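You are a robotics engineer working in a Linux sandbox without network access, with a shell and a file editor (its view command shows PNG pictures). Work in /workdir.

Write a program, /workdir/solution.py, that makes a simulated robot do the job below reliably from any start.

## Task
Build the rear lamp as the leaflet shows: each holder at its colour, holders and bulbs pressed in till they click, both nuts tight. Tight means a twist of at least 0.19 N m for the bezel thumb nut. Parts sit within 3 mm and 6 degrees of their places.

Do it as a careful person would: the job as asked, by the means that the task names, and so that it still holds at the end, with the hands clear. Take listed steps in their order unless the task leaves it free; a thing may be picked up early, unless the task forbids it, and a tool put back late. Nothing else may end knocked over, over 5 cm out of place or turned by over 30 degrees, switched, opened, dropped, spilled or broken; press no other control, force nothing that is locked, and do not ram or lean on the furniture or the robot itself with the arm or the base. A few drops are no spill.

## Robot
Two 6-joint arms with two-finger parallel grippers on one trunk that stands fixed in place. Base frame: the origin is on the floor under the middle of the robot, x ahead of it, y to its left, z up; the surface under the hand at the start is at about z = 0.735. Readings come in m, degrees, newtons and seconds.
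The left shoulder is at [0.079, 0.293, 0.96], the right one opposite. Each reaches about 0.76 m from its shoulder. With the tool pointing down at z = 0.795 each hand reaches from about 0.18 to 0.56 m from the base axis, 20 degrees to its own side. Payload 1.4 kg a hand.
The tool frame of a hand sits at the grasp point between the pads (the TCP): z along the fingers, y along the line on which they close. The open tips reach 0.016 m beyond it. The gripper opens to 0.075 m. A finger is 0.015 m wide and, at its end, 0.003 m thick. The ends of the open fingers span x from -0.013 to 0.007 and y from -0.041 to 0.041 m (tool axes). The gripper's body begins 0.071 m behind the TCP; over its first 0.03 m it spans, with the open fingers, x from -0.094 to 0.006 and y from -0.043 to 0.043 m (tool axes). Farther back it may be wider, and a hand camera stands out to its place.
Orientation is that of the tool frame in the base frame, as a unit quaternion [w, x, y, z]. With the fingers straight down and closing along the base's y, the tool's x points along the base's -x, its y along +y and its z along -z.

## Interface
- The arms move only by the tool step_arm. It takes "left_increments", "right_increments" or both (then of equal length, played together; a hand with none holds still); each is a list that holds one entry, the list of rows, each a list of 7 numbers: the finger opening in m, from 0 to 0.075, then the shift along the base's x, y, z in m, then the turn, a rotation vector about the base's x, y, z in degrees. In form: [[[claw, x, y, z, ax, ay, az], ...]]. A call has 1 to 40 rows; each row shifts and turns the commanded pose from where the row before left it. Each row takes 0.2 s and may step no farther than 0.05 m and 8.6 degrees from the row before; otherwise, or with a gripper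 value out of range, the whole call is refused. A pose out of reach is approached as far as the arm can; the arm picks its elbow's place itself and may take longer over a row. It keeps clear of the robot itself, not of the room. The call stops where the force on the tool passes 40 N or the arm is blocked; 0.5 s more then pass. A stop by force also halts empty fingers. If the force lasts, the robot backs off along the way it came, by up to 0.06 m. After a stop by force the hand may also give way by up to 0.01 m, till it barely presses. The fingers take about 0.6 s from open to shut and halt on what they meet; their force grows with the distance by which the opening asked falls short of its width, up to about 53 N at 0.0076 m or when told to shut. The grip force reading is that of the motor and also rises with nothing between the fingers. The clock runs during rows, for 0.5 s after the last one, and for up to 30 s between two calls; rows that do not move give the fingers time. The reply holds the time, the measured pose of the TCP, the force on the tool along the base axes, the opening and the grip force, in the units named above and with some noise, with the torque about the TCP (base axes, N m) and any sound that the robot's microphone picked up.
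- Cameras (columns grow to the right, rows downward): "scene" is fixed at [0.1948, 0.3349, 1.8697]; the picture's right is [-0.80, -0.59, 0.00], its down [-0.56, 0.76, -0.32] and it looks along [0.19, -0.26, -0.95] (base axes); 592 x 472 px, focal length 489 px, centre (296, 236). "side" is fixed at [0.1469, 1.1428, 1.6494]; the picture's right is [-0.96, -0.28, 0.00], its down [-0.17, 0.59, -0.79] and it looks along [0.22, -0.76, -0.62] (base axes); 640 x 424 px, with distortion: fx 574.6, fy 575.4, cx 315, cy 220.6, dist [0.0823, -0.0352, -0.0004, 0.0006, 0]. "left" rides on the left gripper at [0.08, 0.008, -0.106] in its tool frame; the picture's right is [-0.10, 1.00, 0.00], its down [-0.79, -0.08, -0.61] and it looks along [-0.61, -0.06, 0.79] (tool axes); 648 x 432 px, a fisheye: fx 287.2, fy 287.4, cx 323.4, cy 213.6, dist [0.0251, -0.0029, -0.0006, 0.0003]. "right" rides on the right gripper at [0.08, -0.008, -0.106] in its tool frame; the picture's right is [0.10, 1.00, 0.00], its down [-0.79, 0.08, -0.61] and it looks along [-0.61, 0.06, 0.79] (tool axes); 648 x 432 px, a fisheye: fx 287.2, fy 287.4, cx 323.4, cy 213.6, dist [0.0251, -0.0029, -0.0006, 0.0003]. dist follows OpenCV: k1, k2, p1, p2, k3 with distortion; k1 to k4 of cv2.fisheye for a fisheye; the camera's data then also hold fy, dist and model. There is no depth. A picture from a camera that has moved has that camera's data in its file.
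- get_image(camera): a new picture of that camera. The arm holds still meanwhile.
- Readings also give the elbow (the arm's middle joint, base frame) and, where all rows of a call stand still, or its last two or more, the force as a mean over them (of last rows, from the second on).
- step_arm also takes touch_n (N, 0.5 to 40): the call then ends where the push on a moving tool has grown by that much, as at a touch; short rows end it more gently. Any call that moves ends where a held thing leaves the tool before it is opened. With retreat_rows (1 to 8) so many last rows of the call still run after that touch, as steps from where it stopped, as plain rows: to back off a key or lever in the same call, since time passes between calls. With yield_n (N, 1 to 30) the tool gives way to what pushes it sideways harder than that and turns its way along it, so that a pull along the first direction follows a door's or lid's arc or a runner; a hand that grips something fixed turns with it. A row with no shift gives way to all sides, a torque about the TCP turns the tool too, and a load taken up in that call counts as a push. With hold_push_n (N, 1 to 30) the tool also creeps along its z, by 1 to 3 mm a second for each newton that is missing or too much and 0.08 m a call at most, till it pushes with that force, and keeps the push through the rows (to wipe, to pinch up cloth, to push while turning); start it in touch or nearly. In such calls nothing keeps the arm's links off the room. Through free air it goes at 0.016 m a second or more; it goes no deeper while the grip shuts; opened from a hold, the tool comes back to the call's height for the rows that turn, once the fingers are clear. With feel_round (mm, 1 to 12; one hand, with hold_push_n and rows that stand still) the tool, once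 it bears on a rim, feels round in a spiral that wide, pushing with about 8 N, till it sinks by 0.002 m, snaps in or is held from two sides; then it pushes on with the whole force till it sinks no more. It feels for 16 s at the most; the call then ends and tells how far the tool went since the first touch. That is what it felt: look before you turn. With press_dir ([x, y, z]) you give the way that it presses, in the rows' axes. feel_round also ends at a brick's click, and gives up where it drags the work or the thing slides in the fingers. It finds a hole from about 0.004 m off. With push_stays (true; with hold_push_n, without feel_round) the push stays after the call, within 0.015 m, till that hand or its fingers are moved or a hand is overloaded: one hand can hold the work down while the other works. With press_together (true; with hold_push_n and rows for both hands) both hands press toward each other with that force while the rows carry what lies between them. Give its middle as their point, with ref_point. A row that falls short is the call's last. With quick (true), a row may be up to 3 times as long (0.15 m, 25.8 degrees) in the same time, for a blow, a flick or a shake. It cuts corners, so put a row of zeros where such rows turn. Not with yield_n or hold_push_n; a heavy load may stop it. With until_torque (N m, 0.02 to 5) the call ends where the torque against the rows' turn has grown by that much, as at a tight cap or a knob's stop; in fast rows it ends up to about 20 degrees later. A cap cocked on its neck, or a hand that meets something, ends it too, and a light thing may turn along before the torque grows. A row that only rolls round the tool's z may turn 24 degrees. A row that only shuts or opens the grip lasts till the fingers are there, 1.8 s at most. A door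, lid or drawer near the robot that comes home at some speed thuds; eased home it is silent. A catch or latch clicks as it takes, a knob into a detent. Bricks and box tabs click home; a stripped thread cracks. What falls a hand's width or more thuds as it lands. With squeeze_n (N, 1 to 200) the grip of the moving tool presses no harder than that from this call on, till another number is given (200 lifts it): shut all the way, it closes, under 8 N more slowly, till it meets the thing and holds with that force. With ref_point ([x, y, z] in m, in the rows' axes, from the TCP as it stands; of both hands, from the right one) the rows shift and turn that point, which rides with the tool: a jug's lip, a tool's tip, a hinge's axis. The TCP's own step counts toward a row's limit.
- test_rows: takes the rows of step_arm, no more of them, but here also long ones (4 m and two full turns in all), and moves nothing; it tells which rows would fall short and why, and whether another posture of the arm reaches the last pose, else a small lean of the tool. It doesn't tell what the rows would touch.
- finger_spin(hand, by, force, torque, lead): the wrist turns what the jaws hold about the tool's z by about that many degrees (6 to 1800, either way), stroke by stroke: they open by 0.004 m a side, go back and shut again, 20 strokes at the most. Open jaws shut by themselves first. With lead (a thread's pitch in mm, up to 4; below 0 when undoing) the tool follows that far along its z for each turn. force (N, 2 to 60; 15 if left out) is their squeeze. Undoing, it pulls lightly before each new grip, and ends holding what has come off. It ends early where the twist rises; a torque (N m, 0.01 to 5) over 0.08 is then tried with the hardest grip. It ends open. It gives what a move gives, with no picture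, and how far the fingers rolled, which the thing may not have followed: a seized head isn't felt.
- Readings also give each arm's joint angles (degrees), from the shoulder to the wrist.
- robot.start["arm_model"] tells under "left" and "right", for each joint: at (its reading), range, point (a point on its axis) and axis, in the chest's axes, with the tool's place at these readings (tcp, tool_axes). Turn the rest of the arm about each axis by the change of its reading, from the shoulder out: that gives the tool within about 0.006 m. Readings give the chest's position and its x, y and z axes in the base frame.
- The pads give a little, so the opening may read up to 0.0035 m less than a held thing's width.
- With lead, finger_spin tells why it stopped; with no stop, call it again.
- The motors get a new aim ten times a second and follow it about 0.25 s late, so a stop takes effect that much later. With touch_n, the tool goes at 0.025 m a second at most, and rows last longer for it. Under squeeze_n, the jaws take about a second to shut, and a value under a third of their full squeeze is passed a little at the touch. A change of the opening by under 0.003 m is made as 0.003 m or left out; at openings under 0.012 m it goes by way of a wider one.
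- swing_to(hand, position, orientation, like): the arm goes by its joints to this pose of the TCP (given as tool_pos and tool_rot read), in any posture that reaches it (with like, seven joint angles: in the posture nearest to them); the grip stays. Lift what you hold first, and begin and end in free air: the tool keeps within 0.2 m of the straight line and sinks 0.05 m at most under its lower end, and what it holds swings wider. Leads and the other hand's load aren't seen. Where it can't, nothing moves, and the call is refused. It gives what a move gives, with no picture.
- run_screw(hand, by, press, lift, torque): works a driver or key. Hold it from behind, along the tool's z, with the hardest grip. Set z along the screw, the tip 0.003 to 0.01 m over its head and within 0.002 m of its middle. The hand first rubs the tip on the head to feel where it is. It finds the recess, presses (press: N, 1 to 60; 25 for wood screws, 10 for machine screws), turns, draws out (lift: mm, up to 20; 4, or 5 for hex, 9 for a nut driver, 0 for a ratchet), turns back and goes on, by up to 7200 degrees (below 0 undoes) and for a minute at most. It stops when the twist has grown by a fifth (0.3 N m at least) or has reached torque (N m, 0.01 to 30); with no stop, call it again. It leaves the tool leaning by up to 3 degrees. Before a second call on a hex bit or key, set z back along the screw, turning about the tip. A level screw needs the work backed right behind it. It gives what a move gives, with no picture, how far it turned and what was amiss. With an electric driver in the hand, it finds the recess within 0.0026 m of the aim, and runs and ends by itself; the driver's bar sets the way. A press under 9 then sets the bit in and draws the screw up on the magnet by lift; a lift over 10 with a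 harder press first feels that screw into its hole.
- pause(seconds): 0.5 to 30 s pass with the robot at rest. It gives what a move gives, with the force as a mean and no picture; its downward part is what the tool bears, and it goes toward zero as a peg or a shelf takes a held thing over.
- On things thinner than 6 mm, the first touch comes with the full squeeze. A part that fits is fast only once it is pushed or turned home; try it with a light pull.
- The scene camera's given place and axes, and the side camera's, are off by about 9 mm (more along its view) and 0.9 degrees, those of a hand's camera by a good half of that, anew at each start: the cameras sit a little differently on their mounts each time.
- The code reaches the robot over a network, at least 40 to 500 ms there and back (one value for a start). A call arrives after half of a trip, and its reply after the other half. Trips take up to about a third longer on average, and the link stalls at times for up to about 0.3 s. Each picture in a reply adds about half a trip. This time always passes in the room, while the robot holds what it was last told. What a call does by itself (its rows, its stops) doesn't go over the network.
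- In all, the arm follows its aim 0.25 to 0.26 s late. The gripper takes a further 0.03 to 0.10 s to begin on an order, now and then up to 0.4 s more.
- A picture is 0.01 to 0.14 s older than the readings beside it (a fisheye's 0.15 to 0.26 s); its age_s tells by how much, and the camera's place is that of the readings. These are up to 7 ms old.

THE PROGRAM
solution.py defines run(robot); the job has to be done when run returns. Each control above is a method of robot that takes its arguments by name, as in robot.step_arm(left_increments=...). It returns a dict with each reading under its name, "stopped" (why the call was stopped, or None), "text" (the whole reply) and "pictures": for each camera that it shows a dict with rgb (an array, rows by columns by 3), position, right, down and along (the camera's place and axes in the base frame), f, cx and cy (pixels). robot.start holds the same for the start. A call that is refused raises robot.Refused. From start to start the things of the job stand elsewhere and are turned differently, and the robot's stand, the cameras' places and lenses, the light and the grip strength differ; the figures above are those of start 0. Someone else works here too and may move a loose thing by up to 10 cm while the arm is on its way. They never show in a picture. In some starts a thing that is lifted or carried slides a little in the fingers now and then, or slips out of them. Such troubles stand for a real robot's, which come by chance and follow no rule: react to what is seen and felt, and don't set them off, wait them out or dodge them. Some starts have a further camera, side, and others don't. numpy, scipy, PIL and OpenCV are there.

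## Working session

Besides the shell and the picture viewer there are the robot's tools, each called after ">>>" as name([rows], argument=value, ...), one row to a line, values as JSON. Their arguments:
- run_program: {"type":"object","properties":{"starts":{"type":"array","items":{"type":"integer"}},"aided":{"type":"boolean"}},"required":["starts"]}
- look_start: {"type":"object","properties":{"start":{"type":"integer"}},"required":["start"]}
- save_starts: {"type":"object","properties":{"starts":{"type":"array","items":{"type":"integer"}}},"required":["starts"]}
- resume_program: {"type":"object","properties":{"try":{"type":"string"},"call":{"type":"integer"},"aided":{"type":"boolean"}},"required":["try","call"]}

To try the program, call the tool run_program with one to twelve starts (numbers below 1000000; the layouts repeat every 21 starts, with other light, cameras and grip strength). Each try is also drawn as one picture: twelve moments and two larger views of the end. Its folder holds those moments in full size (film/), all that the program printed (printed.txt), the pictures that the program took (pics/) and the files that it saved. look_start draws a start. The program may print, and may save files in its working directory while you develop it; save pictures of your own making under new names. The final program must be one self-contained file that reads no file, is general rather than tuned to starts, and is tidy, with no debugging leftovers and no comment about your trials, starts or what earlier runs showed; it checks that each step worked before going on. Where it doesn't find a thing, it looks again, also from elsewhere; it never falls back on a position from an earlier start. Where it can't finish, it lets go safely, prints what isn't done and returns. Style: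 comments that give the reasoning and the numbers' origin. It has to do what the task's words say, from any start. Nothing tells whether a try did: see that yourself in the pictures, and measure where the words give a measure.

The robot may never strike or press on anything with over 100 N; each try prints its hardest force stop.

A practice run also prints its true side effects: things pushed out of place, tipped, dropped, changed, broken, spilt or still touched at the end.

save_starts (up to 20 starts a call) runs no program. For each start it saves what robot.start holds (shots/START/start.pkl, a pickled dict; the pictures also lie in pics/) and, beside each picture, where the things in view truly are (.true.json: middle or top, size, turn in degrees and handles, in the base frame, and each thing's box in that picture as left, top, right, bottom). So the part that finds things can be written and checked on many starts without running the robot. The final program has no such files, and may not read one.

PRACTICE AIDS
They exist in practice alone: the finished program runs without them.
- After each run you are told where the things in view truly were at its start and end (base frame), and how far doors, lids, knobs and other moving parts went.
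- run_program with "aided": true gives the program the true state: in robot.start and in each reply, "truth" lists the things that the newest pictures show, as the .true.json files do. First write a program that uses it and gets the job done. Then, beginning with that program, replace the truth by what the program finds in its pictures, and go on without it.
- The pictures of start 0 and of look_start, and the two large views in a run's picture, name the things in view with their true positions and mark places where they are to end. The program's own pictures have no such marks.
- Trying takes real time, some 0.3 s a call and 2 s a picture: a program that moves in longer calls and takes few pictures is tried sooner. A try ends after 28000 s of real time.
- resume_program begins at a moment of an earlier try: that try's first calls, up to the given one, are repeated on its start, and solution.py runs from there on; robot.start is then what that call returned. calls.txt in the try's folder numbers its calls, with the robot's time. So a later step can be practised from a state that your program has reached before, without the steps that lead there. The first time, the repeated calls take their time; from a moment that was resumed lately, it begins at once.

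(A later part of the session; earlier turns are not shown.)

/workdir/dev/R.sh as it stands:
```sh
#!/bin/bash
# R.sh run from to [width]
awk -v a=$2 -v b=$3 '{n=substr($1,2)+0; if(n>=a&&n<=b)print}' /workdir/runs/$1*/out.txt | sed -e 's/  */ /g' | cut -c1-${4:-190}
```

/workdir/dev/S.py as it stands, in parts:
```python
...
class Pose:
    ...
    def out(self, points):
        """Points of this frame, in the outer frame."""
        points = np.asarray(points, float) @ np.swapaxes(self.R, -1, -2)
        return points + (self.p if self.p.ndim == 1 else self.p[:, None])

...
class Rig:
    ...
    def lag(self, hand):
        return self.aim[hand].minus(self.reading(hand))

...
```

```bash
cd /workdir && cat src/p5_find.py; grep -n "^def \|^class \|    def " src/p2_view.py src/p3_shape.py
```

```text
# ----------------------------------------------------------------------------------------------
# Finding things
# ----------------------------------------------------------------------------------------------

# Colours against the table's, as View.colours gives them, with their spread.
COLOURS = {"orange": ((0.55, -0.34, 0.4), (0.12, 0.14, 0.5)),
           "red": ((1.0, 0.06, 0.3), (0.25, 0.1, 0.6)),
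           "blue": ((-0.14, 0.58, 0.1), (0.12, 0.15, 0.6)),
           "white": ((0.14, 0.16, 0.55), (0.08, 0.08, 0.25)),
           "deck": ((0.19, 0.11, -0.6), (0.1, 0.1, 0.3))}


def likeness(colours, name):
    mean, sd = COLOURS[name]
    return np.exp(-0.5 * np.sum(((colours - np.float32(mean)) / np.float32(sd)) ** 2, -1))


def ring_mean(image, inner, outer):
    """The mean of an image over a ring round each pixel."""
    r = np.hypot(*np.meshgrid(span(outer, 1), span(outer, 1)))
    ring = np.float32((r >= inner) & (r <= outer))
    return cv2.filter2D(np.float32(image), -1, ring / ring.sum(), borderType=cv2.BORDER_CONSTANT)


def find_rings(view):
    """Rough places of the sockets' coloured rings on the dark deck, from one picture."""
    cell, eye = 1.5 * MM, view.camera.p
    cells = span(0.3, cell)
    plane = grid(eye[0] + cells, eye[1] + cells, [TABLE + DECK * MM]).reshape(len(cells), len(cells), 3)
    uv = view.project(plane)
    colours, shown = sample(view.colours(), uv), sample(view.open_pixels(), uv, cv2.INTER_NEAREST)
    dark = shown * (colours[..., 2] < cv2.dilate(colours[..., 2] * shown, np.ones((21, 21))) - 0.3)
    setting = ring_mean(dark, 14, 18) * ring_mean(dark, 0, 4) * (ring_mean(shown, 0, 13) > 0.98)
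    rings = {}
    for name in SOCKETS:
        score = ring_mean(likeness(colours, name), 6.5, 10.5) * setting
        if score.max() > 0.2:
            rings[name] = plane.reshape(-1, 3)[score.argmax()]
    spaced = lambda a, b: abs(np.linalg.norm(rings[a] - rings[b]) / abs(SOCKETS[a] - SOCKETS[b]) / MM - 1) < 0.2
    return {a: place for a, place in rings.items() if any(spaced(a, b) for b in rings if b != a)}


def calibrate_on_housing(views):
    """Finds the housing, and with it the arms' errors: first from the rings, then from all edges."""
    rings = [find_rings(view) for view in views]
    places = {name: [r[name] for r in rings if name in r] for name in SOCKETS}
    if min(map(len, places.values())) < 2:
        raise Trouble("the housing's four sockets are not in sight")
    row = np.array([np.median(p, 0) for p in places.values()])
    along = row[-1] - row[0]
    housing = Body(HOUSING, flat(*row.mean(0)[:2], TABLE, np.arctan2(along[1], along[0]))).expect_level(0.05, 20 * DEG)
    sightings = [(view, np.repeat([[SOCKETS[name] * MM, 0, DECK * MM] for name in r], 2, 0),
                  np.repeat(view.project(np.array(list(r.values()))), 2, 0), np.tile(np.eye(2), (len(r), 1)))
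                 for view, r in zip(views, rings) if r]

    def measure(reach):
        for view, local, seen, normal in sightings:
            points = housing.pose.out(local)
            uv = view.project(points)
            offset = np.sum((seen - uv) * normal, 1)
            yield view, housing, points, uv, normal, offset, 1 / (1 + (offset / reach) ** 2) ** 2, np.arange(len(uv))

    views = [s[0] for s in sightings]
    arms = list({view.arm.hand: view.arm for view in views}.values())
    adjust(views, [housing], measure, (80, 40, 20, 10, 5, 3), arms=arms)
    fit(views, [housing], arms=arms)
    return housing


def search_flat(views, shape, foot, xs, ys, yaws):
    """The level pose within these bounds whose top edges are best borne out by the pictures.
    The pictures' edges are gathered in a map for each height, over which the shape is slid."""
    cell = 2 * MM
    local, tangents, _ = shape.seen_from(EZ)
    level = np.abs(tangents[:, 2]) < 0.1
    local, tangents = local[level][::2], tangents[level][::2]
    heights, layer = np.unique(np.round(local[:, 2] / (3 * MM)), return_inverse=True)
    pad = int(shape.radius / cell) + 2
    nx, ny = int(np.ptp(xs) / cell) + 1, int(np.ptp(ys) / cell) + 1
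    plane = grid(xs[0] + cell * np.arange(-pad, nx + pad), ys[0] + cell * np.arange(-pad, ny + pad), [foot])
    maps, weight = np.zeros((len(heights), 8, len(plane)), np.float32), np.full((len(heights), 1, len(plane)), 0.5)
    for view in views:
        near = np.nonzero(np.linalg.norm(plane - view.camera.p, axis=1) < 0.36)[0]
        for k in range(len(heights)):
            points = plane[near] + EZ * local[layer == k, 2].mean()
            uv = view.project(points)
            shown = sample(view.open_pixels(), uv, cv2.INTER_NEAREST) > 0
            points, uv = points[shown], uv[shown]
            dx, dy = view.project(points + EX * MM) - uv, view.project(points + EY * MM) - uv
            for way, angle in enumerate(np.arange(8) * np.pi / 8):
                maps[k, way, near[shown]] += view.edge_support(uv, (dx * np.cos(angle) + dy * np.sin(angle))[:, ::-1] * [1, -1])
            weight[k, 0, near[shown]] += 1
    maps = np.float32(maps / weight).reshape(len(heights), 8, nx + 2 * pad, ny + 2 * pad)
    found = []
    for yaw in yaws:
        steps = np.round(local @ turn(2, yaw).T / cell).astype(int) + pad
        ways = np.round((np.arctan2(tangents[:, 1], tangents[:, 0]) + yaw) * 8 / np.pi).astype(int) % 8
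        score = sum(maps[k, way, i:i + nx, j:j + ny] for k, way, (i, j, _) in zip(layer, ways, steps))
        i, j = np.unravel_index(score.argmax(), score.shape)
        found.append((score[i, j], flat(xs[0] + i * cell, ys[0] + j * cell, foot, yaw)))
    return Body(shape, max(found, key=lambda f: f[0])[1]).expect_level(5 * MM, 2 * DEG)


def support(views, body, shifts, others=()):
    """How well the pictures' edges bear out the body, at each of these shifts from its pose."""
    total, count = np.zeros(len(shifts)), 0
    for view in views:
        local, tangents, _ = body.visible_edges(view, others)
        points = body.pose.out(local)
        normal = view.across(points, tangents @ body.pose.R.T)[1]
        total += view.edge_support(view.project(points + shifts[:, None]), normal).sum(1)
        count += len(points)
    return total / (count + 20)


src/p2_view.py:19:def sample(image, uv, how=cv2.INTER_LINEAR):
src/p2_view.py:29:def brightest(rgb):
src/p2_view.py:33:def tint(rgb):
src/p2_view.py:39:class View:
src/p2_view.py:42:    def __init__(self, picture, arm, mount, opening):
src/p2_view.py:53:    def reckoned(self, change=0.0):
src/p2_view.py:57:    def put(self, tool):
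src/p2_view.py:60:    def pixel(self, local):
src/p2_view.py:67:    def project(self, points):
src/p2_view.py:70:    def ray(self, uv):
src/p2_view.py:77:    def on_level(self, uv, z):
src/p2_view.py:81:    def in_picture(self, points, border=6):
src/p2_view.py:87:    def behind_hand(self, points, margin=1.5 * MM):
src/p2_view.py:105:    def sees(self, points, margin=1.5 * MM):
src/p2_view.py:108:    def open_pixels(self):
src/p2_view.py:116:    def colours(self):
src/p2_view.py:123:    def tints(self):
src/p2_view.py:126:    def smooth(self):
src/p2_view.py:130:    def linear(self):
src/p2_view.py:136:    def across(self, points, tangents):
src/p2_view.py:142:    def find_edges(self, uv, normal, reach):
src/p2_view.py:158:    def edge_maps(self):
src/p2_view.py:173:    def edge_support(self, uv, normal):
src/p2_view.py:181:def finger_outline(opening):
src/p2_view.py:191:def edge_weight(offset, contrast, reach):
src/p2_view.py:196:def pose_jacobian(view, points, uv, normal, origin):
src/p2_view.py:202:def calibrate_mount(views):
src/p3_shape.py:6:class Box:
src/p3_shape.py:7:    def __init__(self, xs, ys, zs, R=None):
src/p3_shape.py:11:    def distance(self, points):
src/p3_shape.py:16:    def met_by(self, eye, rays):
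src/p3_shape.py:22:class Rod:
src/p3_shape.py:25:    def __init__(self, radius, zs, x=0, y=0):
src/p3_shape.py:28:    def distance(self, points):
src/p3_shape.py:34:class Turned:
src/p3_shape.py:38:    def __init__(self, section):
src/p3_shape.py:47:    def distance(self, points):
src/p3_shape.py:53:class Line:
src/p3_shape.py:54:    def __init__(self, a, b, step=4):
src/p3_shape.py:60:    def seen_from(self, eye):
src/p3_shape.py:64:class Circle(Line):
src/p3_shape.py:65:    def __init__(self, radius, z, x=0, y=0):
src/p3_shape.py:70:class Wall:
src/p3_shape.py:73:    def __init__(self, a, b, x=0, y=0):
src/p3_shape.py:78:    def seen_from(self, eye):
src/p3_shape.py:93:class Ball:
src/p3_shape.py:96:    def __init__(self, radius, z, above):
src/p3_shape.py:99:    def seen_from(self, eye):
src/p3_shape.py:107:class Bevel:
src/p3_shape.py:110:    def __init__(self, a, b, z, size):
src/p3_shape.py:115:    def seen_from(self, eye):
src/p3_shape.py:119:def corners(xs, ys):
src/p3_shape.py:123:def sides(points):
src/p3_shape.py:127:def outline(points, z, step=4):
src/p3_shape.py:131:class Shape:
src/p3_shape.py:132:    def __init__(self, solids, edges, holes=(), grey=False):
src/p3_shape.py:139:    def distance(self, points):
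src/p3_shape.py:146:    def seen_from(self, eye):
src/p3_shape.py:153:class Body:
src/p3_shape.py:157:    def __init__(self, shape, pose):
src/p3_shape.py:162:    def expect(self, shift_sd, turn_sd, axes=np.eye(3)):
src/p3_shape.py:167:    def expect_level(self, shift_sd, yaw_sd):
src/p3_shape.py:171:    def middle(self):
src/p3_shape.py:174:    def distance(self, points):
src/p3_shape.py:177:    def hides(self, points, eye):
src/p3_shape.py:187:    def visible_edges(self, view, others=()):
src/p3_shape.py:204:def edge_sightings(views, bodies, others=()):
src/p3_shape.py:208:    def measure(reach):
src/p3_shape.py:218:def adjust(views, bodies, measure, reaches, view_sd=VIEW_SD, arms=()):
src/p3_shape.py:256:def fit(views, bodies, others=(), reaches=(4, 3, 2), **options):
src/p3_shape.py:261:def agreement(views, body, others=(), counts=lambda view, uv, normal: slice(None)):
```

```bash
cd /workdir && dev/R.sh 030_start202 674 688 200 | grep -E "lowered|hover|shut"; grep -h "shut" runs/030_start2*/out.txt | sed -e 's/  */ /g' | awk '{print}' | cut -c1-90 | head -40
```

```text
[674] lowered 42 [ 1.73 0.45 1.24 -0.33 -0.05 -0.41] lag [-0.9 -1.85 2.61 0.1 -0.24 -0.05]
[676] lowered 22 [ 0.4 -0.65 4.88 0.43 -0.59 -0.15] lag [-1.39 -1.17 -2.3 -0.34 0.35 0.1 ]
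[682] hover 0 [ 5.03 4.51 -0.26]
[684] lowered 0 [-1.13 -1.21 0.6 -0.16 0.44 0.16] lag [-1.37 0.92 0.27 0.03 -0.08 -0.01]
[686] shut 49.80 of 50.40 22.70 [-0.24 -0.24 -0.54 -0.04 0.21 0.09]
[197] shut 17.20 of 18.00 59.10 [-7.02 6.92 -0.69 0.11 -0.1 0.56]
[199] shut 17.40 of 18.00 59.00 [ 1.18 -0.24 0.71 -0.01 0.08 0.28]
[240] shut 21.60 of 22.80 58.80 [-0.94 -0.02 -1.17 0.17 0.08 0.07]
[267] shut 21.60 of 22.80 59.20 [ 0.07 -0.02 0.09 -0.52 -0.09 0.05]
[297] shut 21.60 of 22.80 58.50 [-0.12 -0.92 -0.76 -0.23 -0.01 -0.1 ]
[335] shut 21.60 of 22.80 59.10 [-0.47 1.71 -1.2 0.07 0.07 0.41]
[366] shut 21.80 of 22.80 59.40 [-0.55 0.59 -1.15 -0.03 0.15 0.09]
[405] shut 21.80 of 22.80 58.80 [-0.79 -0.3 -0.02 0.1 0.09 0.07]
[434] shut 21.20 of 22.80 58.80 [ 0.04 -0.61 0.19 0.21 0.09 0.02]
[479] shut 21.60 of 22.80 59.00 [-0.04 1.05 -1.01 0.14 -0.07 0.27]
[548] shut 49.80 of 50.40 21.60 [-1. -0. -0.15 0.18 -0.06 -0.24]
[585] shut 50.00 of 50.40 22.40 [-1.51 -1.3 -3.31 -0.14 0.04 -0.08]
[637] shut 49.80 of 50.40 24.10 [ 1.51 0.82 4.03 0.06 -0.39 -0.05]
[686] shut 49.80 of 50.40 22.70 [-0.24 -0.24 -0.54 -0.04 0.21 0.09]
[187] shut 17.30 of 18.00 51.60 [ 0.18 -2.01 -1.11 0.12 0.09 -0.26]
[189] shut 17.30 of 18.00 51.20 [-0.13 0.2 0.21 0.13 0.13 0.06]
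[230] shut 22.00 of 22.80 51.00 [-0.12 0.04 -0.45 0.08 -0.01 0.01]
[268] shut 22.00 of 22.80 50.70 [-0.19 0.01 -0.94 -0.05 -0.41 -0.07]
[309] shut 21.60 of 22.80 51.50 [-0.67 -0.25 0.06 0.08 -0.03 -0.01]
[336] shut 22.00 of 22.80 51.50 [ 0.21 0.5 0.45 -0.03 -0.17 -0.03]
[367] shut 22.00 of 22.80 50.80 [ 0.63 0.12 0.23 -0.03 0.04 0.06]
[408] shut 21.60 of 22.80 50.60 [-0.13 -0.25 -1.29 -0.26 0.05 0.02]
[461] shut 49.70 of 50.40 24.90 [-1.58 -0.57 -3.3 0. 0.38 -0.17]
[500] shut 50.00 of 50.40 25.10 [-0.6 -0.08 -1.48 0.25 -0.24 0.1 ]
[541] shut 50.00 of 50.40 25.40 [ 0.87 0.64 0.28 -0.07 -0.04 -0.11]
[592] shut 50.00 of 50.40 24.40 [ 0.55 0.4 0.69 -0.31 0.07 -0.23]
[645] shut 24.50 of 24.00 30.50 [ 0.69 0.76 1.07 0.15 -0.21 -0.19]
[685] shut 24.10 of 24.00 29.40 [ 0.31 -0.39 -0.76 -0.08 0.3 0.24]
[728] shut 24.10 of 24.00 30.00 [-0.87 1.3 -0.2 0.21 0.07 0.04]
[828] shut 23.40 of 24.00 31.00 [ 0.32 -0.57 -1. -0.24 -0.18 -0.1 ]
[857] shut 24.50 of 24.00 30.20 [ 1.87 -0.15 0.8 -0.06 -0.35 0.03]
[882] shut 24.10 of 24.00 28.80 [ 0.3 0.62 -0.4 0.26 -0.11 -0.04]
[922] shut 50.00 of 50.40 24.70 [-1.14 0.8 -6.11 -0.1 0.15 0.13]
[980] shut 49.70 of 50.40 25.00 [-0.81 0.78 -1.89 0.22 0.46 -0.18]
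[1073] shut 50.00 of 50.40 25.00 [-0.42 -1.16 -2.7 -0.29 0.39 0.03]
[1141] shut 50.00 of 50.40 21.00 [ 0.38 0.9 -0.6 0.2 0.06 -0.03]
[1178] shut 50.00 of 50.40 24.40 [-1.47 -0.79 -2.8 0.15 0.3 0.18]
[1240] shut 17.30 of 18.00 50.70 [ 1.99 0.05 0.54 0.19 -0.29 0.06]
[1300] shut 65.90 of 66.00 50.70 [-0.69 0.27 0.45 0.06 0.16 -0.16]
[1350] shut 24.10 of 24.00 28.00 [-0.39 -0.37 -3.23 0.24 0.28 -0.09]
```

```bash
cd /workdir && dev/R.sh 030_start209 917 928 170 | grep -E "lowered|hover|shut|in hand"; echo; dev/R.sh 030_start209 457 466 170 | grep -E "lowered|hover|shut|in hand"; echo; dev/R.sh 030_start202 630 643 170 | grep -E "lowered|hover|shut|in hand"; echo;  dev/R.sh 030_start202 580 591 170 | grep -E "lowered|hover|shut|in hand"; grep -h "sight q" runs/030_start209/out.txt | awk '{n=substr($1,2)+0; if((n>910&&n<922)||(n>450&&n<461))print}' | cut -c1-80;  grep -h "sight q" runs/030_start202/out.txt | awk '{n=substr($1,2)+0; if((n>620&&n<637)||(n>570&&n<585))print}' | cut -c1-80
```

```text
[918] hover 1 [-0.52 0.34 1.88]
[920] lowered 0 [-0.74 1.31 -3.82 -0.01 0.02 0.16] lag [-1.39 -0.7 -0.81 0.11 0.25 -0.15]
[922] shut 50.00 of 50.40 24.70 [-1.14 0.8 -6.11 -0.1 0.15 0.13]
[924] in hand 0.79 [ 0.24 -0.14 -0.69 0.5 -0.27 -0.28] TRUE d [-2.6 1.7 -0.6] tilt 1 mine 0.9
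[926] lowered 0 [ 0.18 0.19 2.96 0.1 -0.35 -0.09] lag [-3.64 -1.38 0.64 -0.55 0.06 -0.29]
[927] in hand 0.80 [ 0.23 -0.1 -0.24 0.16 0.05 -0.09] TRUE d [-3.7 2.5 -0.4] tilt 0 mine 0.9
[928] lowered 0 [-2.67 -0.07 -1.69 -0.12 0.06 -0.04] lag [-1.07 -1.23 2.34 -0.42 0.02 -0.25]

[457] hover 0.50 [ 0.31 0.27 -1.09]
[459] lowered 0 [-1.31 1.04 -1.28 -0.02 0.22 0.15] lag [-1.48 -0.35 -2.37 -0.04 0.42 -0.33]
[461] shut 49.70 of 50.40 24.90 [-1.58 -0.57 -3.3 0. 0.38 -0.17]
[463] in hand 0.76 [ 0.97 0.1 -0.34 -0.39 0.96 0.01] TRUE d [-4.3 2.5 -0.4] tilt 0 mine 0.4
[465] lowered 0 [ 0.75 -0.97 3.28 -0.2 -0.28 -0. ] lag [-2.21 1.18 -1.88 -0.04 0.07 -0.36]
[466] in hand 0.78 [ 0.9 0.06 -0.38 -0.22 0.44 0. ] TRUE d [-4.4 2.6 -0.3] tilt 0 mine 0.6

[633] hover 0 [ 0.28 -0.13 0.28]
[635] lowered 0 [-1. -0.52 1. -0.11 0.16 0.04] lag [ 0.12 2.08 2.46 0.23 -0.48 0.05]
[637] shut 49.80 of 50.40 24.10 [ 1.51 0.82 4.03 0.06 -0.39 -0.05]
[639] in hand 0.84 [ 1.28 0.27 0.07 -0.66 1.53 0.03] TRUE d [ 7.5 -8.4 -0.6] tilt 0 mine 1.1
[641] lowered 0 [ 1.26 -0.86 2.74 -0.44 -0.25 -0.08] lag [-3.58 -0.32 -0.88 0.11 -0.07 -0.21]
[642] in hand 0.83 [ 1.33 0.23 -0.07 -0.74 1.6 0.02] TRUE d [-0.9 -2.9 0.1] tilt 1 mine 0.7
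[643] lowered 0 [-1.51 -1.17 1.54 -0.21 -0.26 -0.11] lag [-2.12 0.97 -2.47 0.35 0.2 -0.11]

[581] hover 1 [-0.45 -0.42 -0.1 ]
[583] lowered 0 [-1.22 -1.17 -0.71 -0.04 -0.03 0.08] lag [-2.44 -1.11 -2.19 -0.11 0.25 -0.25]
[585] shut 50.00 of 50.40 22.40 [-1.51 -1.3 -3.31 -0.14 0.04 -0.08]
[587] in hand 0.83 [ 0.09 0.17 -0.89 -1.08 -0.29 0. ] TRUE d [ 4.7 -5.5 -0.3] tilt 1 mine 1.0
[589] lowered 0 [ 0.69 0.18 4.81 -0.5 -0.31 -0.32] lag [-2.41 0.01 -2.11 0.55 -0.02 -0.37]
[590] in hand 0.76 [ 0.29 0.19 -1.22 -0.98 -0.11 -0. ] TRUE d [-0.9 -4. -0.3] tilt 1 mine 0.5
[591] lowered 0 [ 0.5 1.16 -0.09 0.1 -0.09 -0.22] lag [-3.02 -1.06 -1.98 0.48 0.11 -0.15]
[452] sight q [ 6.91 47.51 75.52 58.22  1.18 70.59] 0.69 154 drift [-0.99 -0.9  
[454] sight q [ 6.82 48.88 79.24 52.04  1.95 71.09] 0.72 153 drift [-0.95 -0.16 
[914] sight q [ 19.63  72.81  28.38  56.15 -17.   -37.23] 0.73 117 drift [ 1.33 
[916] sight q [ 19.72  72.3   32.83  52.01 -16.75 -37.54] 0.70 117 drift [ 0.79 
[577] sight q [19.09 44.37 81.97 52.18 -3.02 90.55] 0.73 154 drift [-0.5  -0.51 
[579] sight q [18.85 44.51 84.48 47.68 -1.71 90.98] 0.67 154 drift [-0.29  0.26 
[627] sight q [ 23.47  71.55  30.81  77.16  -2.6  -31.54] 0.76 154 drift [-0.73 
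[629] sight q [ 23.59  69.63  38.15  70.2   -3.07 -31.81] 0.84 154 drift [ 0.01 
```

```bash
cd /workdir && cat > dev/z1.py <<'E'
import re,glob,numpy as np
num=lambda s:[float(x) for x in re.findall(r'-?\d+\.?\d*',s)]
for f in sorted(glob.glob('/workdir/runs/030_*/out.txt')):
    L=open(f).read().split('\n');low=None
    for i,l in enumerate(L):
        if 'lowered' in l: low=l
        if ' shut ' in l:
            a=num(low.split('[')[2]);lag=num(low.split('[')[3]);b=num(l.split('[')[2]);w=num(l.split('shut')[1])[1]
            nx=[x for x in L[i+1:i+4] if 'in hand' in x]
            if nx and 'TRUE' in nx[0] and abs(b[2]-a[2])>1.2:
                print(f[-11:-8],l.split()[0],w,'before',a[2],'lag',lag[2],'after',b[2],'seen',num(nx[0].split('[')[2])[:3],'true dz',num(nx[0].split('TRUE d')[1])[2])
E
python3 dev/z1.py
```

```text
202 [548] 50.4 before 1.11 lag -3.48 after -0.15 seen [-0.48, -0.05, 0.01] true dz 0.2
202 [585] 50.4 before -0.71 lag -2.19 after -3.31 seen [0.09, 0.17, -0.89] true dz -0.3
202 [637] 50.4 before 1.0 lag 2.46 after 4.03 seen [1.28, 0.27, 0.07] true dz -0.6
209 [461] 50.4 before -1.28 lag -2.37 after -3.3 seen [0.97, 0.1, -0.34] true dz -0.4
209 [500] 50.4 before -0.23 lag -3.1 after -1.48 seen [1.33, -0.13, -1.62] true dz 0.4
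209 [922] 50.4 before -3.82 lag -0.81 after -6.11 seen [0.24, -0.14, -0.69] true dz -0.6
209 [1073] 50.4 before -0.31 lag -2.23 after -2.7 seen [0.81, 0.02, -0.65] true dz 0.0
209 [1178] 50.4 before 0.61 lag -6.21 after -2.8 seen [-0.97, -0.16, 1.7] true dz -1.2
211 [632] 50.4 before -4.84 lag 2.59 after -2.07 seen [0.74, -0.64, -0.14] true dz -2.2
211 [655] 50.4 before -0.26 lag -1.63 after -4.49 seen [-1.38, 0.01, 0.76] true dz 0.1
211 [711] 50.4 before 0.42 lag -2.46 after -1.57 seen [0.74, 0.03, 0.19] true dz -0.8
211 [950] 24.0 before 1.41 lag -1.96 after -0.48 seen [-0.47, 0.24, -0.01] true dz -2.2
211 [1009] 50.4 before -0.85 lag -0.76 after -2.16 seen [-0.34, 0.11, -1.31] true dz -0.7
211 [1086] 50.4 before 1.35 lag -0.2 after 0.05 seen [1.04, 0.11, -0.52] true dz -0.9
212 [455] 50.4 before -0.27 lag -4.93 after -2.48 seen [0.66, -0.09, 0.28] true dz -1.1
212 [492] 50.4 before -1.85 lag 1.37 after 1.66 seen [-0.3, 0.4, -0.9] true dz -0.4
212 [923] 50.4 before 0.35 lag -1.53 after -1.55 seen [-0.52, 0.11, -0.73] true dz -1.1
212 [964] 50.4 before 1.85 lag -3.18 after -1.66 seen [-0.42, -0.25, -0.08] true dz -0.9
212 [1004] 50.4 before -0.77 lag 0.52 after -2.97 seen [0.42, -0.25, -0.94] true dz -0.8
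212 [1043] 50.4 before 0.54 lag 0.64 after -1.15 seen [-0.07, 0.24, -0.13] true dz -1.0
```

```bash
cd /workdir && grep -h " 2.50 ->" runs/030_start2*/out.txt runs/02[5-9]*/out.txt | sed -e 's/  */ /g' -e 's/\[ /[/g' | awk '{printf "%s:%s  ", $3, $8} END{print ""}'; echo; dev/R.sh 030_start212 1180 1215 150 | grep -v "lowered"
```

```text
20.00:0.26  20.00:-0.15  20.00:-0.08  20.00:10.11  20.00:-0.07  20.00:1.62  20.00:-0.07  20.00:-0.35  27.50:-0.2  40.00:-0.34  40.00:1.2  40.00:-0.35  40.00:-0.26  20.00:-0.14  20.00:0.33  20.00:-0.43  20.00:0.31  27.50:0.25  40.00:-1.87  40.00:0.61  40.00:0.92  40.00:0.59  20.00:0.14  20.00:-0.14  20.00:0.02  20.00:0.22  27.50:-0.67  27.50:-0.17  40.00:-1.29  40.00:0.36  40.00:0.44  40.00:0.41  20.00:-0.03  20.00:-0.13  20.00:-0.34  20.00:0.64  20.00:0.83  20.00:1.2  20.00:0.14  27.50:-0.35  27.50:0.48  27.50:-0.02  

[1183] shut 23.90 of 24.00 26.90 [-0.21 0.17 -1.79 0.08 -0.07 -0.23]
[1185] in hand 0.78 [ 0.09 -0.09 -0.19 0.82 0.55 -0. ] 
[1185] purpose home
[1188] in hand 0.65 [ 0.02 -0.13 -0.15 0.78 0.79 -0.01] 
[1188] sight q [-29.6 17.85 114.04 47.64 -2.19 1.16] 0.74 236 drift [-0.58 0.21 0.63 0.01 0.14 -0.02] moved in tool [-2.81 1.16 0.48 -0.03 -0.26 0.06]
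[1190] in hand 0.63 [-0.05 -0.09 -0.11 0.58 0.54 -0. ] 
[1190] sight q [-29.57 19.31 115.33 44.91 -1.89 1.09] 0.70 244 drift [-0.05 0.14 0.55 0.05 0.03 0.02] moved in tool [ 0.31 -0.41 -0.09 0.11 0.12 0.1 ]
[1192] hover 1 [-0.24 0.06 0.07]
[1193] push 75.00 0 -> [ 1.52 -1.34 2.72 -0.29 -0.27 -0.03] [-0.76 0.14 0.11] 
[1194] push 70.00 2 -> [ 1.37 -1.32 2.25 -0.3 -0.27 -0.06] [ 0.06 -0.21 2.63] 
[1195] push 64.00 2 -> [ 0.93 -0.61 7.96 -0.29 -0.27 -0.03] [-0.32 0.61 6.62] 
[1196] push 58.00 2 -> [ 0.82 -1.01 13.35 -0.27 -0.16 -0.17] [-0.58 0.31 10.22] 
[1197] push 74.00 0 -> [ 0.06 -0.27 -0.57 -0.1 0.02 -0.03] [-0.66 0. -0.85] 
[1197] TROUBLE the nut does not slide down its stud
[1197] at slide_down:2413 < assemble:2307 < put_in:2272 < work:2542
```

```bash
cd /workdir && echo holders; grep -h " 9 ->" runs/030_start2*/out.txt runs/02[5-9]*/out.txt | sed -e 's/  */ /g' -e 's/\[ /[/g' | awk '{printf "%s ", $8} END{print ""}'; echo nuts;  grep -h -E "push (70|64|58).00 2 ->" runs/030_start2*/out.txt runs/02[5-9]*/out.txt | sed -e 's/  */ /g' -e 's/\[ /[/g' | awk '{printf "%s:%s ", $3,$8} END{print ""}'; for r in 209 211 212; do echo == $r; grep -h -E "regrip|twist|tighten|>> step_arm" runs/030_start$r/out.txt | sed -e 's/  */ /g' -e 's/\[ /[/g' | grep -B4 tighten | cut -c1-210; done
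```

```text
holders
1.55 1.77 5.79 0.96 5.36 5.23 1.12 -1.25 0.03 1.96 1.57 0.9 1.11 1.3 1.06 1.02 0.96 2.35 -0.09 0.93 0.05 1.95 0.46 0.1 1.16 0.66 1.66 
nuts
70.00:1. 64.00:0.51 58.00:2.35 70.00:-0.57 64.00:-0.38 58.00:0.21 70.00:2.25 64.00:7.96 58.00:13.35 70.00:-0.85 64.00:-1.9 58.00:1.54 70.00:-1.56 64.00:-1.62 58.00:0.88 70.00:0.51 64.00:-0.53 58.00:1.57 
== 209
[1445] twist [1.63 -0.63 2.03 0.82 0.28 1.14] [-0.21, -0.23, 0.04] [0.4 1.5 0.4] 2563.90
[1448] regrip 23.40 [0.04 -1.54 1.48 0.08 -0.6 0.84] 0.06
[1449] >> step_arm stopped in row 22 (left hand): the torque grew by the amount asked; the commanded pose is now the measured one
[1449] twist [1.59 -0.7 1.08 0.62 -0.02 6.9 ] [0.0, -0.01, -0.03] [-0.6 1. -1.7] 2579.60
[1459] tighten [0.0, 0.1, 0.09, 0.13, 0.2, 0.15, 0.18, 0.24, 0.28, 0.21, 0.3]
[1628] regrip 23.40 [0.66 0.38 -0.18 -0.51 -0.25 2.41] 0.10
[1629] >> step_arm stopped in row 3 (left hand): the torque grew by the amount asked; the commanded pose is now the measured one
[1629] twist [1.13 0.21 -0.11 -0.14 0.64 162.95] [-0.03, -0.07, -0.14] [1.4 -0.5 1.3] 2945.10
[1639] tighten [0.0, 0.12, 0.3, 0.34, 0.31, 0.38, 0.39, 0.35, 0.32, 0.26, 0.22]
[1643] regrip 23.80 [0.31 -0.22 -0.4 -0.25 -0. 4.02] 0.36
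[1643] twist [0.31 -0.22 -0.4 -0.05 0.37 169.02] [0.01, -0.02, 0.36] [-1.4 0.1 1.8] 2965.60
[1653] tighten [0.0, 0.21, 0.22, 0.2, 0.16, 0.01, 0.11, 0.18, 0.31, 0.36, 0.4]
== 211
[1390] twist [-0.72 -0.44 -2.03 0.73 -0.57 0.7 ] [0.17, 0.09, 0.06] [0.3 -1.6 3.4] 2517.00
[1393] regrip 23.50 [-1.7 -1.3 -0.45 -0.04 0.07 1.09] 0.03
[1394] >> step_arm stopped in row 21 (left hand): the torque grew by the amount asked; the commanded pose is now the measured one
[1394] twist [-0.46 1.55 -0.34 0.75 -0.74 13.91] [0.12, 0.17, -0.04] [0.9 1.1 -0.9] 2532.40
[1404] tighten [0.0, 0.12, 0.17, 0.1, 0.14, 0.17, 0.13, 0.2, 0.21, 0.28, 0.23]
[1583] regrip 23.00 [-0.69 0.24 0.21 -0.13 -0.45 3.81] 0.35
[1583] twist [-0.69 0.24 0.21 -0.68 0.1 168.8 ] [0.09, 0.17, 0.35] [-1.3 -0.1 0.4] 2921.40
[1592] tighten [0.0, 0.14, 0.29, 0.27, 0.34, 0.35, 0.32, 0.36, 0.43, 0.41]
--
[1675] twist [-1.31 -0.46 -1.54 -0.02 -0.72 1.13] [-0.12, 0.41, 0.11] [2.3 0.7 2.2] 3165.80
[1678] regrip 23.50 [-1.01 -0.1 -0.21 0.01 0.08 1.95] 0.16
[1679] >> step_arm stopped in row 15 (right hand): the torque grew by the amount asked; the commanded pose is now the measured one
[1679] twist [-0.41 -0.7 -0.19 -0.12 -0.53 62.11] [-0.29, 0.0, -0.03] [-1.6 0.8 0. ] 3182.70
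[1689] tighten [0.0, 0.13, 0.23, 0.2, 0.24, 0.22, 0.27, 0.32, 0.29, 0.25, 0.27]
[1693] regrip 23.80 [0.17 -1.26 -0.68 -0.7 0.08 3.58] 0.36
[1693] twist [0.17 -1.26 -0.68 -0.02 1.04 168.58] [-0.04, 0.16, 0.36] [1.3 -0.3 0.5] 3207.10
[1703] tighten [0.0, 0.18, 0.26, 0.27, 0.29, 0.29, 0.26, 0.22, 0.15, 0.11, 0.11]
[1707] regrip 23.00 [-0.45 0.38 -0.6 -0.39 0.11 3.1 ] 0.30
[1707] twist [-0.45 0.38 -0.6 0.09 0.59 168.1 ] [0.05, 0.02, 0.3] [-1.2 -1.8 1.4] 3228.00
[1717] tighten [0.0, 0.19, 0.27, 0.33, 0.32, 0.33, 0.34, 0.38, 0.36, 0.38, 0.56]
== 212
[1336] regrip 23.20 [-1.26 0.66 -1.16 -0.41 -0.15 0.72] 0.04
[1337] twist [-0.91 0.22 -1.5 0.25 0.54 1.62] [-0.28, -0.37, 0.1] [-1.1 -0.4 5.3] 2525.60
[1340] regrip 23.20 [-1.61 -0.37 -1.1 -0.39 0.32 1.58] 0.25
[1340] twist [-1.61 -0.37 -1.1 0.39 0.63 166.58] [0.04, -0.07, 0.25] [-1.8 -0.4 0. ] 2536.10
[1350] tighten [0.0, 0.18, 0.19, 0.19, 0.16, 0.2, 0.23, 0.29, 0.32, 0.33, 0.38]
--
[1434] twist [1.69 -0.21 -0.64 -0.89 0.17 1.46] [0.18, -0.34, 0.1] [0.3 -3.2 4.9] 2791.10
[1437] regrip 23.20 [0.58 1.58 -1.14 -0.58 -0.38 0.97] 0.17
[1438] >> step_arm stopped in row 14 (right hand): the torque grew by the amount asked; the commanded pose is now the measured one
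[1438] twist [2.22 0.46 -1.42 -0.82 0.14 67.56] [-0.14, -0.07, -0.07] [-0.6 0.6 -0.2] 2808.20
[1448] tighten [0.0, 0.14, 0.22, 0.23, 0.26, 0.23, 0.28, 0.27, 0.24, 0.24, 0.24]
[1452] regrip 23.80 [1.09 -0.41 0.12 -0.21 -0.18 3.35] 0.34
[1452] twist [1.09 -0.41 0.12 -0.3 0.27 168.35] [-0.03, 0.14, 0.34] [1.7 -0.8 1.5] 2832.60
[1462] tighten [0.0, 0.21, 0.23, 0.3, 0.31, 0.27, 0.3, 0.23, 0.16, 0.16, 0.25]
[1466] regrip 23.00 [0.15 0.7 -0.14 -0.17 0.22 3.5 ] 0.44
[1466] twist [0.15 0.7 -0.14 0.29 0.3 168.5 ] [0.11, -0.12, 0.44] [-2.1 -2.3 0.7] 2854.40
[1476] tighten [0.0, 0.26, 0.27, 0.28, 0.28, 0.32, 0.32, 0.27, 0.37, 0.51, 0.63]
```

```bash
cd /workdir && ls runs | tr '\n' ' '; ls runs/030_start212; grep -l "tighten\|spin" runs/*/out.txt | tr '\n' ' '; grep checkpoint runs/030_start212/out.txt | tail -4;  grep checkpoint runs/030_start211/out.txt | tail -4; grep checkpoint runs/030_start209/out.txt | tail -5
```

```text
004_start0 005_start0 005_start13 006_start13 007_start0 008_start0 009_start0 010_start106 010_start107 010_start108 010_start109 010_start110 010_start111 010_start112 010_start113 010_start114 010_start115 010_start116 011_start117 011_start118 011_start119 011_start120 011_start121 011_start122 011_start123 011_start124 011_start125 011_start126 012_start111 013_start0 014_start0 015_start0 016_start0 017_start0 018_start0 019_start0 020_start0 021_start0 022_start0 023_start1 024_start0 025_start0 026_start0 027_start1 028_start1 029_start1 029_start2 030_start202 030_start209 030_start211 030_start212 031_start202 032_start202 calls.txt
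ck
dbg
film
film.png
out.txt
pics
printed.txt
solution.py
stock
runs/022_start0/out.txt runs/024_start0/out.txt runs/026_start0/out.txt runs/030_start209/out.txt runs/030_start211/out.txt runs/030_start212/out.txt [1077] checkpoint 16 ('bezel', 'grey') t=1924.5 real=1685 cpu=142
[1134] checkpoint 17 ('nut', 'brass') t=2044.8 real=2037 cpu=145
[1251] checkpoint 17 ('nut', 'brass') t=2268.8 real=2259 cpu=156
[1355] checkpoint 18 ('nut', 'brass') t=2555.5 real=4471 cpu=160
[1459] checkpoint 17 ('nut', 'brass') t=2648.2 real=4334 cpu=176
[1510] checkpoint 17 ('nut', 'brass') t=2761.4 real=4417 cpu=187
[1561] checkpoint 17 ('nut', 'brass') t=2874.2 real=4498 cpu=197
[1596] checkpoint 18 ('nut', 'brass') t=2939.0 real=4630 cpu=200
[1748] checkpoint 18 ('nut', 'brass') t=3151.3 real=4845 cpu=220
[1793] checkpoint 18 ('nut', 'brass') t=3237.8 real=4904 cpu=227
[1838] checkpoint 18 ('nut', 'brass') t=3322.4 real=4970 cpu=235
[1883] checkpoint 18 ('nut', 'brass') t=3407.8 real=5035 cpu=241
[1928] checkpoint 18 ('nut', 'brass') t=3491.6 real=5100 cpu=248
```

```bash
cd /workdir && cat runs/030_start212/printed.txt | head; for r in 022 024 026; do echo == $r; sed -e 's/  */ /g' runs/${r}_start0/out.txt | tail -22 | cut -c1-230; done
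```

```text
The lamp is built.
== 022
[1425] hover 0.50 [-0.01 -0.22 0.23]
[1427] lowered 0 [-0.4 -1.02 4.18 -0.34 0.14 -0.38] lag [-0.37 1.13 0.07 -0.88 0.43 0.63]
[1428] lowered 0 [-0.75 -2.09 2.45 -0.48 0.29 -0.06] lag [-0.24 1.45 0.29 -1.6 0.97 0.56]
[1430] shut 23.90 of 24.00 31.30 [ 0.85 -1.79 0.43 -0.24 0.04 0.1 ]
[1432] SLID? 0.52 0.60 [-0.05 0.14 2.07 -0.07 -0.07 -0. ]
[1432] in hand 0.52 [ 0.47 0.07 0.3 -0.05 0.18 -0. ] TRUE d [10.3 -0.5 -0.9] tilt 2 mine 1.6
[1432] purpose home
[1434] lowered 0 [-0.85 -1.23 -6.91 -0.78 0.47 0.2 ] lag [-0.1 -1.35 1.03 -0.66 -0.31 0.35]
[1435] in hand 0.62 [ 0.67 0.17 0.54 0.6 0.43 -0. ] TRUE d [10.8 -0.3 -0.2] tilt 2 mine 0.3
[1435] sight q [ 67.24 66.55 30.59 80.35 -1.07 112.42] 0.58 130 drift [-1.02 -0.36 0.1 0.02 0.09 -0.09] moved in tool [ 3.9 -0.91 0. 0.03 0.08 -0.07]
[1436] lowered 0 [-0.25 2.7 6.18 1.01 -0.39 0.19] lag [-0.21 0.04 -0.37 0.47 -0.36 0.28]
[1437] in hand 0.66 [ 0.66 0.11 0.52 0.17 -0.28 0. ] TRUE d [10.6 0.4 -0.3] tilt 2 mine 0.6
[1437] sight q [ 67.1 67.38 28.13 80.65 -1.25 112.58] 0.71 132 drift [-0.63 -0.01 -0.14 0.11 0.06 -0.09] moved in tool [ 1.13 0.26 -0.66 -0.06 -0.03 -0.13]
[1440] hover 0.50 [-0.42 -0.32 1.56]
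[1440] checkpoint nut over stud
[1441] T [([0.311, 0.005, 0.771], -91.0, 0), ([0.321, -0.479, 0.743], -31.0, 0), ([0.319, 0.168, 0.824], -1.0, 1)] tool [-0.42 -0.32 27.06 0.11 -0.16 -0.03] q [ 67.14 65.49 33.9 77.08 -1.89 112.46] t 2492.70 0.02 [ 0.2 -1.4 -0.8]
[1442] push 75.00 0 -> [ 0.6 1.53 4.13 0.44 -0.39 -0.01] [-1.11 -2.14 -0.27] 
[1443] push 70.00 2 -> [ 0.39 -0.28 1.84 0.34 -0.16 -0.02] [-0.09 -0.89 2.29] 
[1444] T [([0.311, 0.005, 0.771], -91.0, 0), ([0.321, -0.479, 0.743], -31.0, 0), ([0.319, 0.168, 0.815], -1.0, 2)] tool [ 0.32 -0.42 17.84 0.34 -0.16 -0.02] q [ 67.05 64.83 37.3 74.13 -1.79 112.55] t 2496.40 0.02 [0. 0.4 2.5]
[1445] >> finger_spin fingers rolled: 0.0 / strokes: 0 / stopped: the wrist has no room to roll
[1445] {'stopped': 'the wrist has no room to roll', 't': 2499.0, 'fingers rolled': 0.0, 'strokes': 0}
[1446] T [([0.311, 0.005, 0.771], -91.0, 0), ([0.321, -0.479, 0.743], -31.0, 0), ([0.319, 0.168, 0.815], -1.0, 2)] tool [ 0.42 -0.41 17.94 0.34 -0.16 -0.02] q [ 67.04 64.86 37.23 74.18 -1.79 112.56] t 2499.00 0.02 [1.5 2. 2.7]
== 024
[1441] in hand 0.65 [ 0.02 0.03 0.12 0.15 0.6 -0. ] TRUE d [11.2 -1.9 -1.1] tilt 1 mine 0.9
[1441] purpose home
[1443] lowered 0 [-0.43 0.15 4.54 0.23 -0.54 -0.22] lag [ 0.87 0.71 -1.09 0.79 -0.15 -0.27]
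[1444] in hand 0.68 [-0.04 0.02 0.19 -0.14 0.39 0. ] TRUE d [12.9 -1.1 0.1] tilt 1 mine 0.9
[1444] sight q [ 31.45 15.99 115.41 44.81 -1.5 -1.87] 0.62 234 drift [ 0.08 -0.5 0.17 0.03 0.04 -0.04] moved in tool [-0.33 1.68 0.18 0.02 0.02 -0.25]
[1445] lowered 0 [-0.9 1.18 0.71 0.05 0.23 0.14] lag [ 0.67 0.66 -0.87 0.47 -0.32 -0.21]
[1446] in hand 0.74 [ 0.11 0.07 -0.04 -0.07 -0.11 0. ] TRUE d [12.5 -1.6 -0.3] tilt 0 mine 0.4
[1446] sight q [ 32.08 18.4 115.63 43.16 -1.68 -1.86] 0.65 238 drift [ 0.03 -0.3 0.26 -0.02 0.08 -0.01] moved in tool [-0.36 0.85 -0.21 -0.13 -0. 0. ]
[1448] hover 1 [ 0.49 -0.13 0.66]
[1449] push 75.01 0 -> [ 1.15 0.76 1.33 0.18 -0.09 0. ] [-0.59 -0.02 0.42] 
[1450] push 70.01 2 -> [ 1.07 -0.36 -0.16 -0.33 0.11 -0. ] [-0.71 -0.28 1.32] 
[1450] checkpoint nut on stud
[1451] >> finger_spin fingers rolled: 1000.0 / strokes: 7
[1452] spun [([0.311, 0.005, 0.771], -91.0, 0), ([0.307, -0.157, 0.801], 68.0, 0), ([0.315, 0.167, 0.802], -148.0, 0)] [ -1.96 2.66 -3.82 -0.66 -0.73 -96.27] [ 24.23 14.89 130.21 32.84 -2.36 -90.42] 2646.60 0.04 [-1.2 0.1 -1.2]
[1453] >> finger_spin fingers rolled: 360.0 / strokes: 3
[1454] spun [([0.311, 0.005, 0.771], -91.0, 0), ([0.307, -0.157, 0.8], 68.0, 0), ([0.315, 0.167, 0.802], -148.0, 0)] [ -0.28 1.45 1.14 -1.23 0.19 -96.56] [ 23.49 14.93 128.84 34.94 -1.76 -89.96] 2714.00 0.07 [0.3 0. 0.2]
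[1455] >> finger_spin fingers rolled: 540.0 / strokes: 4
[1456] spun [([0.31, 0.005, 0.771], -92.0, 0), ([0.304, -0.157, 0.798], -111.0, 0), ([0.315, 0.167, 0.802], -149.0, 0)] [ -4.15 1.29 -0.2 -1.72 -0.48 -95.3 ] [ 24.2 14.74 129.34 34.86 -2.46 -89.43] 2778.10 0.07 [-0.1 -0.8 0.2]
[1457] >> finger_spin fingers rolled: 360.0 / strokes: 3
[1458] spun [([0.31, 0.005, 0.771], -92.0, 0), ([0.306, -0.157, 0.797], -105.0, 0), ([0.315, 0.167, 0.802], -149.0, 0)] [ 1.06 1.76 0.87 -1.38 0.18 -93. ] [ 23.51 15.82 127.71 35.31 -1.85 -86.42] 2850.30 0.07 [0. 0. 0.8]
[1459] >> finger_spin fingers rolled: 55.0 / strokes: 2 / stopped: the twist at the wrist rose to the torque asked for
[1460] spun [([0.312, 0.005, 0.771], -91.0, 0), ([0.309, -0.157, 0.797], -112.0, 0), ([0.315, 0.167, 0.802], -148.0, 0)] [ 2.73 -3.42 0.21 -1.02 3.17 83.39] [ 40.5 18.76 124.02 37.53 -2.6 73. ] 2897.90 0.07 [ 0.6 -0.1 0.7]
== 026
[2012] regrip 23.60 [-0.24 0.3 1.95 0.02 -0.26 0.19]
[2014] twist [([0.312, 0.005, 0.771], -91.0, 0), ([0.309, -0.157, 0.797], 71.0, 0), ([0.315, 0.167, 0.797], -12.0, 0)] [ 0.67 -1.15 -1.01 -0.54 0.06 1.11] [0.0, 0.0, 0.06] [-0.3 -0.8 2.2] 3664.90
[2019] hover 0.50 [-0.64 -0.07 0.98]
[2021] regrip 23.60 [-0.24 0.23 1.09 0.13 -0.06 -0.07]
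[2023] twist [([0.312, 0.005, 0.771], -91.0, 0), ([0.309, -0.157, 0.797], 71.0, 0), ([0.315, 0.167, 0.797], -12.0, 0)] [ 0.69 -0.88 -2.33 -0.71 0.02 1.02] [0.04, -0.03, 0.09] [-0.4 0.4 2.4] 3685.20
[2027] hover 1 [-0.25 0.42 1.78]
[2029] regrip 23.60 [ 0.16 0.1 1.93 -0.04 -0.36 0.2 ]
[2031] twist [([0.312, 0.005, 0.771], -91.0, 0), ([0.309, -0.157, 0.797], 72.0, 0), ([0.315, 0.167, 0.797], -12.0, 0)] [ 0.53 -1. -2.1 -0.63 -0.28 0.87] [-0.05, 0.04, 0.09] [ 0.5 -1.1 2.9] 3708.30
[2038] hover 0 [0.87 0.91 1.39]
[2040] regrip 23.60 [ 0.28 -0.06 0.81 -0.12 -0.05 -0.33]
[2042] twist [([0.312, 0.005, 0.771], -91.0, 0), ([0.309, -0.157, 0.797], 72.0, 0), ([0.315, 0.167, 0.797], -12.0, 0)] [ 0.8 -0.68 -1.81 -0.9 0.13 1.27] [0.08, -0.12, 0.04] [ 0.4 -1.2 0.4] 3730.30
[2045] hover 2 [ 0.33 -0.13 1.09]
[2047] regrip 23.60 [ 0.23 -0.13 1.06 0.41 -0.07 0.34]
[2048] >> step_arm stopped in row 4 (right hand): the torque grew by the amount asked; the commanded pose is now the measured one
[2049] twist [([0.312, 0.005, 0.771], -91.0, 0), ([0.309, -0.157, 0.797], 72.0, 0), ([0.315, 0.167, 0.797], -12.0, 0)] [ 0.75 -0.29 0.81 -0.05 0.12 174.54] [-0.04, 0.08, -0.11] [1. 2.6 0.8] 3743.50
[2052] tighten 2.00 0.12 -1.63 [-91.0, 72.0, -12.0]
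[2054] tighten 4.00 0.29 -3.13 [-91.0, 71.0, -12.0]
[2056] tighten 6.00 0.39 -4.12 [-91.0, 71.0, -12.0]
[2058] tighten 8.00 0.46 -4.46 [-91.0, 71.0, -12.0]
[2059] push 59.37 0 -> [-0.29 0.54 -0. -0.09 0.06 0.41] [0.31 1.27 1.94] 
[2062] sight q [ 40.14 11.61 122.44 44.51 -1.2 73.95] 0.71 100 drift [-0.73 0.35 -0.55 0.04 -0.01 0.1 ] moved in tool [ 2.21 -1.53 -0.93 -0. 0.01 0.19]
[2062] SEAT brass nut [ 0.03 0.13 -0.62 0.85 1.32 -0.05] 0.80
```

```bash
cd /workdir && dev/R.sh 030_start211 1404 1582 170 | grep -E "TROUBLE| at |found|checkpoint|sight" | head -30; echo; dev/R.sh 030_start209 1657 1760 170 | grep -E "TROUBLE| at |found|checkpoint|sight|grip"
```

```text
[1405] TROUBLE step_arm was refused: row 3 steps farther than a row can; nothing moved
[1405] at call:1374 < play:1389 < run:1399 < screw:2426 < assemble:2310 < put_in:2272 < work:2542
[1459] found brass nut [297.82 160.45 795.25] tilt 1.58 merit 0.78 [-3.23 -1.72 -9.88]
[1459] checkpoint 17 ('nut', 'brass') t=2648.2 real=4334 cpu=176
[1467] found brass nut [297.93 160.43 795.22] tilt 2.17 merit 0.81 [ 0.12 -0.01 -0.02]
[1467] TROUBLE there is no clear way for the arm
[1467] at route:1551 < travel:1821 < reach_for:2069 < make_fast:2332 < put_in:2269 < work:2542
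[1510] found brass nut [298.07 160.78 795.4 ] tilt 1.78 merit 0.72 [ 0.9 0.44 -2.09]
[1510] checkpoint 17 ('nut', 'brass') t=2761.4 real=4417 cpu=187
[1518] found brass nut [297.84 160.39 794.87] tilt 1.88 merit 0.79 [-0.23 -0.39 -0.53]
[1518] TROUBLE there is no clear way for the arm
[1518] at route:1551 < travel:1821 < reach_for:2069 < make_fast:2332 < put_in:2269 < work:2542
[1561] found brass nut [297.63 160.54 794.87] tilt 0.94 merit 0.70 [ 0.28 -0.06 -2.62]
[1561] checkpoint 17 ('nut', 'brass') t=2874.2 real=4498 cpu=197
[1569] found brass nut [298.14 160.44 795.61] tilt 2.14 merit 0.80 [ 0.5 -0.1 0.74]
[1572] sight q [-30.22 16.47 114.66 47.74 -0.71 -1.31] 0.71 63 drift [ 0.39 -0.47 1.45 0.06 -0.04 0.19] moved in tool [-0.15 0.76 1.23 0.1 -0.12 0.12]
[1574] sight q [-29.93 18.89 117.36 42.61 -0.92 -2. ] 0.54 63 drift [-1.06 -0.74 0.78 0.17 0. 0.01] moved in tool [-1.66 0.91 -0.93 0.16 -0.15 -0.13]

[1657] checkpoint 18 ('nut', 'brass') t=2984.1 real=4727 cpu=207
[1666] found brass nut [ 751.86 -245.48 746.26] tilt 0.04 merit 0.91 [-0.45 0.63 2.99]
[1666] TROUBLE the fingers cannot get at the brass nut
[1666] at take:2248 < put_in:2270 < work:2542
[1703] found brass nut [ 754.38 -244.04 744.47] tilt 1.72 merit 0.84 [ 2.53 1.44 -1.79]
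[1703] checkpoint 18 ('nut', 'brass') t=3066.1 real=4785 cpu=213
[1711] found brass nut [ 756.1 -243.62 743.39] tilt 2.14 merit 0.92 [ 1.72 0.42 -1.08]
[1711] TROUBLE the fingers cannot get at the brass nut
[1711] at take:2248 < put_in:2270 < work:2542
[1748] found brass nut [ 756.36 -242.87 743.4 ] tilt 2.16 merit 0.93 [0.26 0.75 0.01]
[1748] checkpoint 18 ('nut', 'brass') t=3151.3 real=4845 cpu=220
[1756] found brass nut [ 755.77 -243.63 743.36] tilt 0.14 merit 0.98 [-0.59 -0.76 -0.04]
[1756] TROUBLE the fingers cannot get at the brass nut
[1756] at take:2248 < put_in:2270 < work:2542
```

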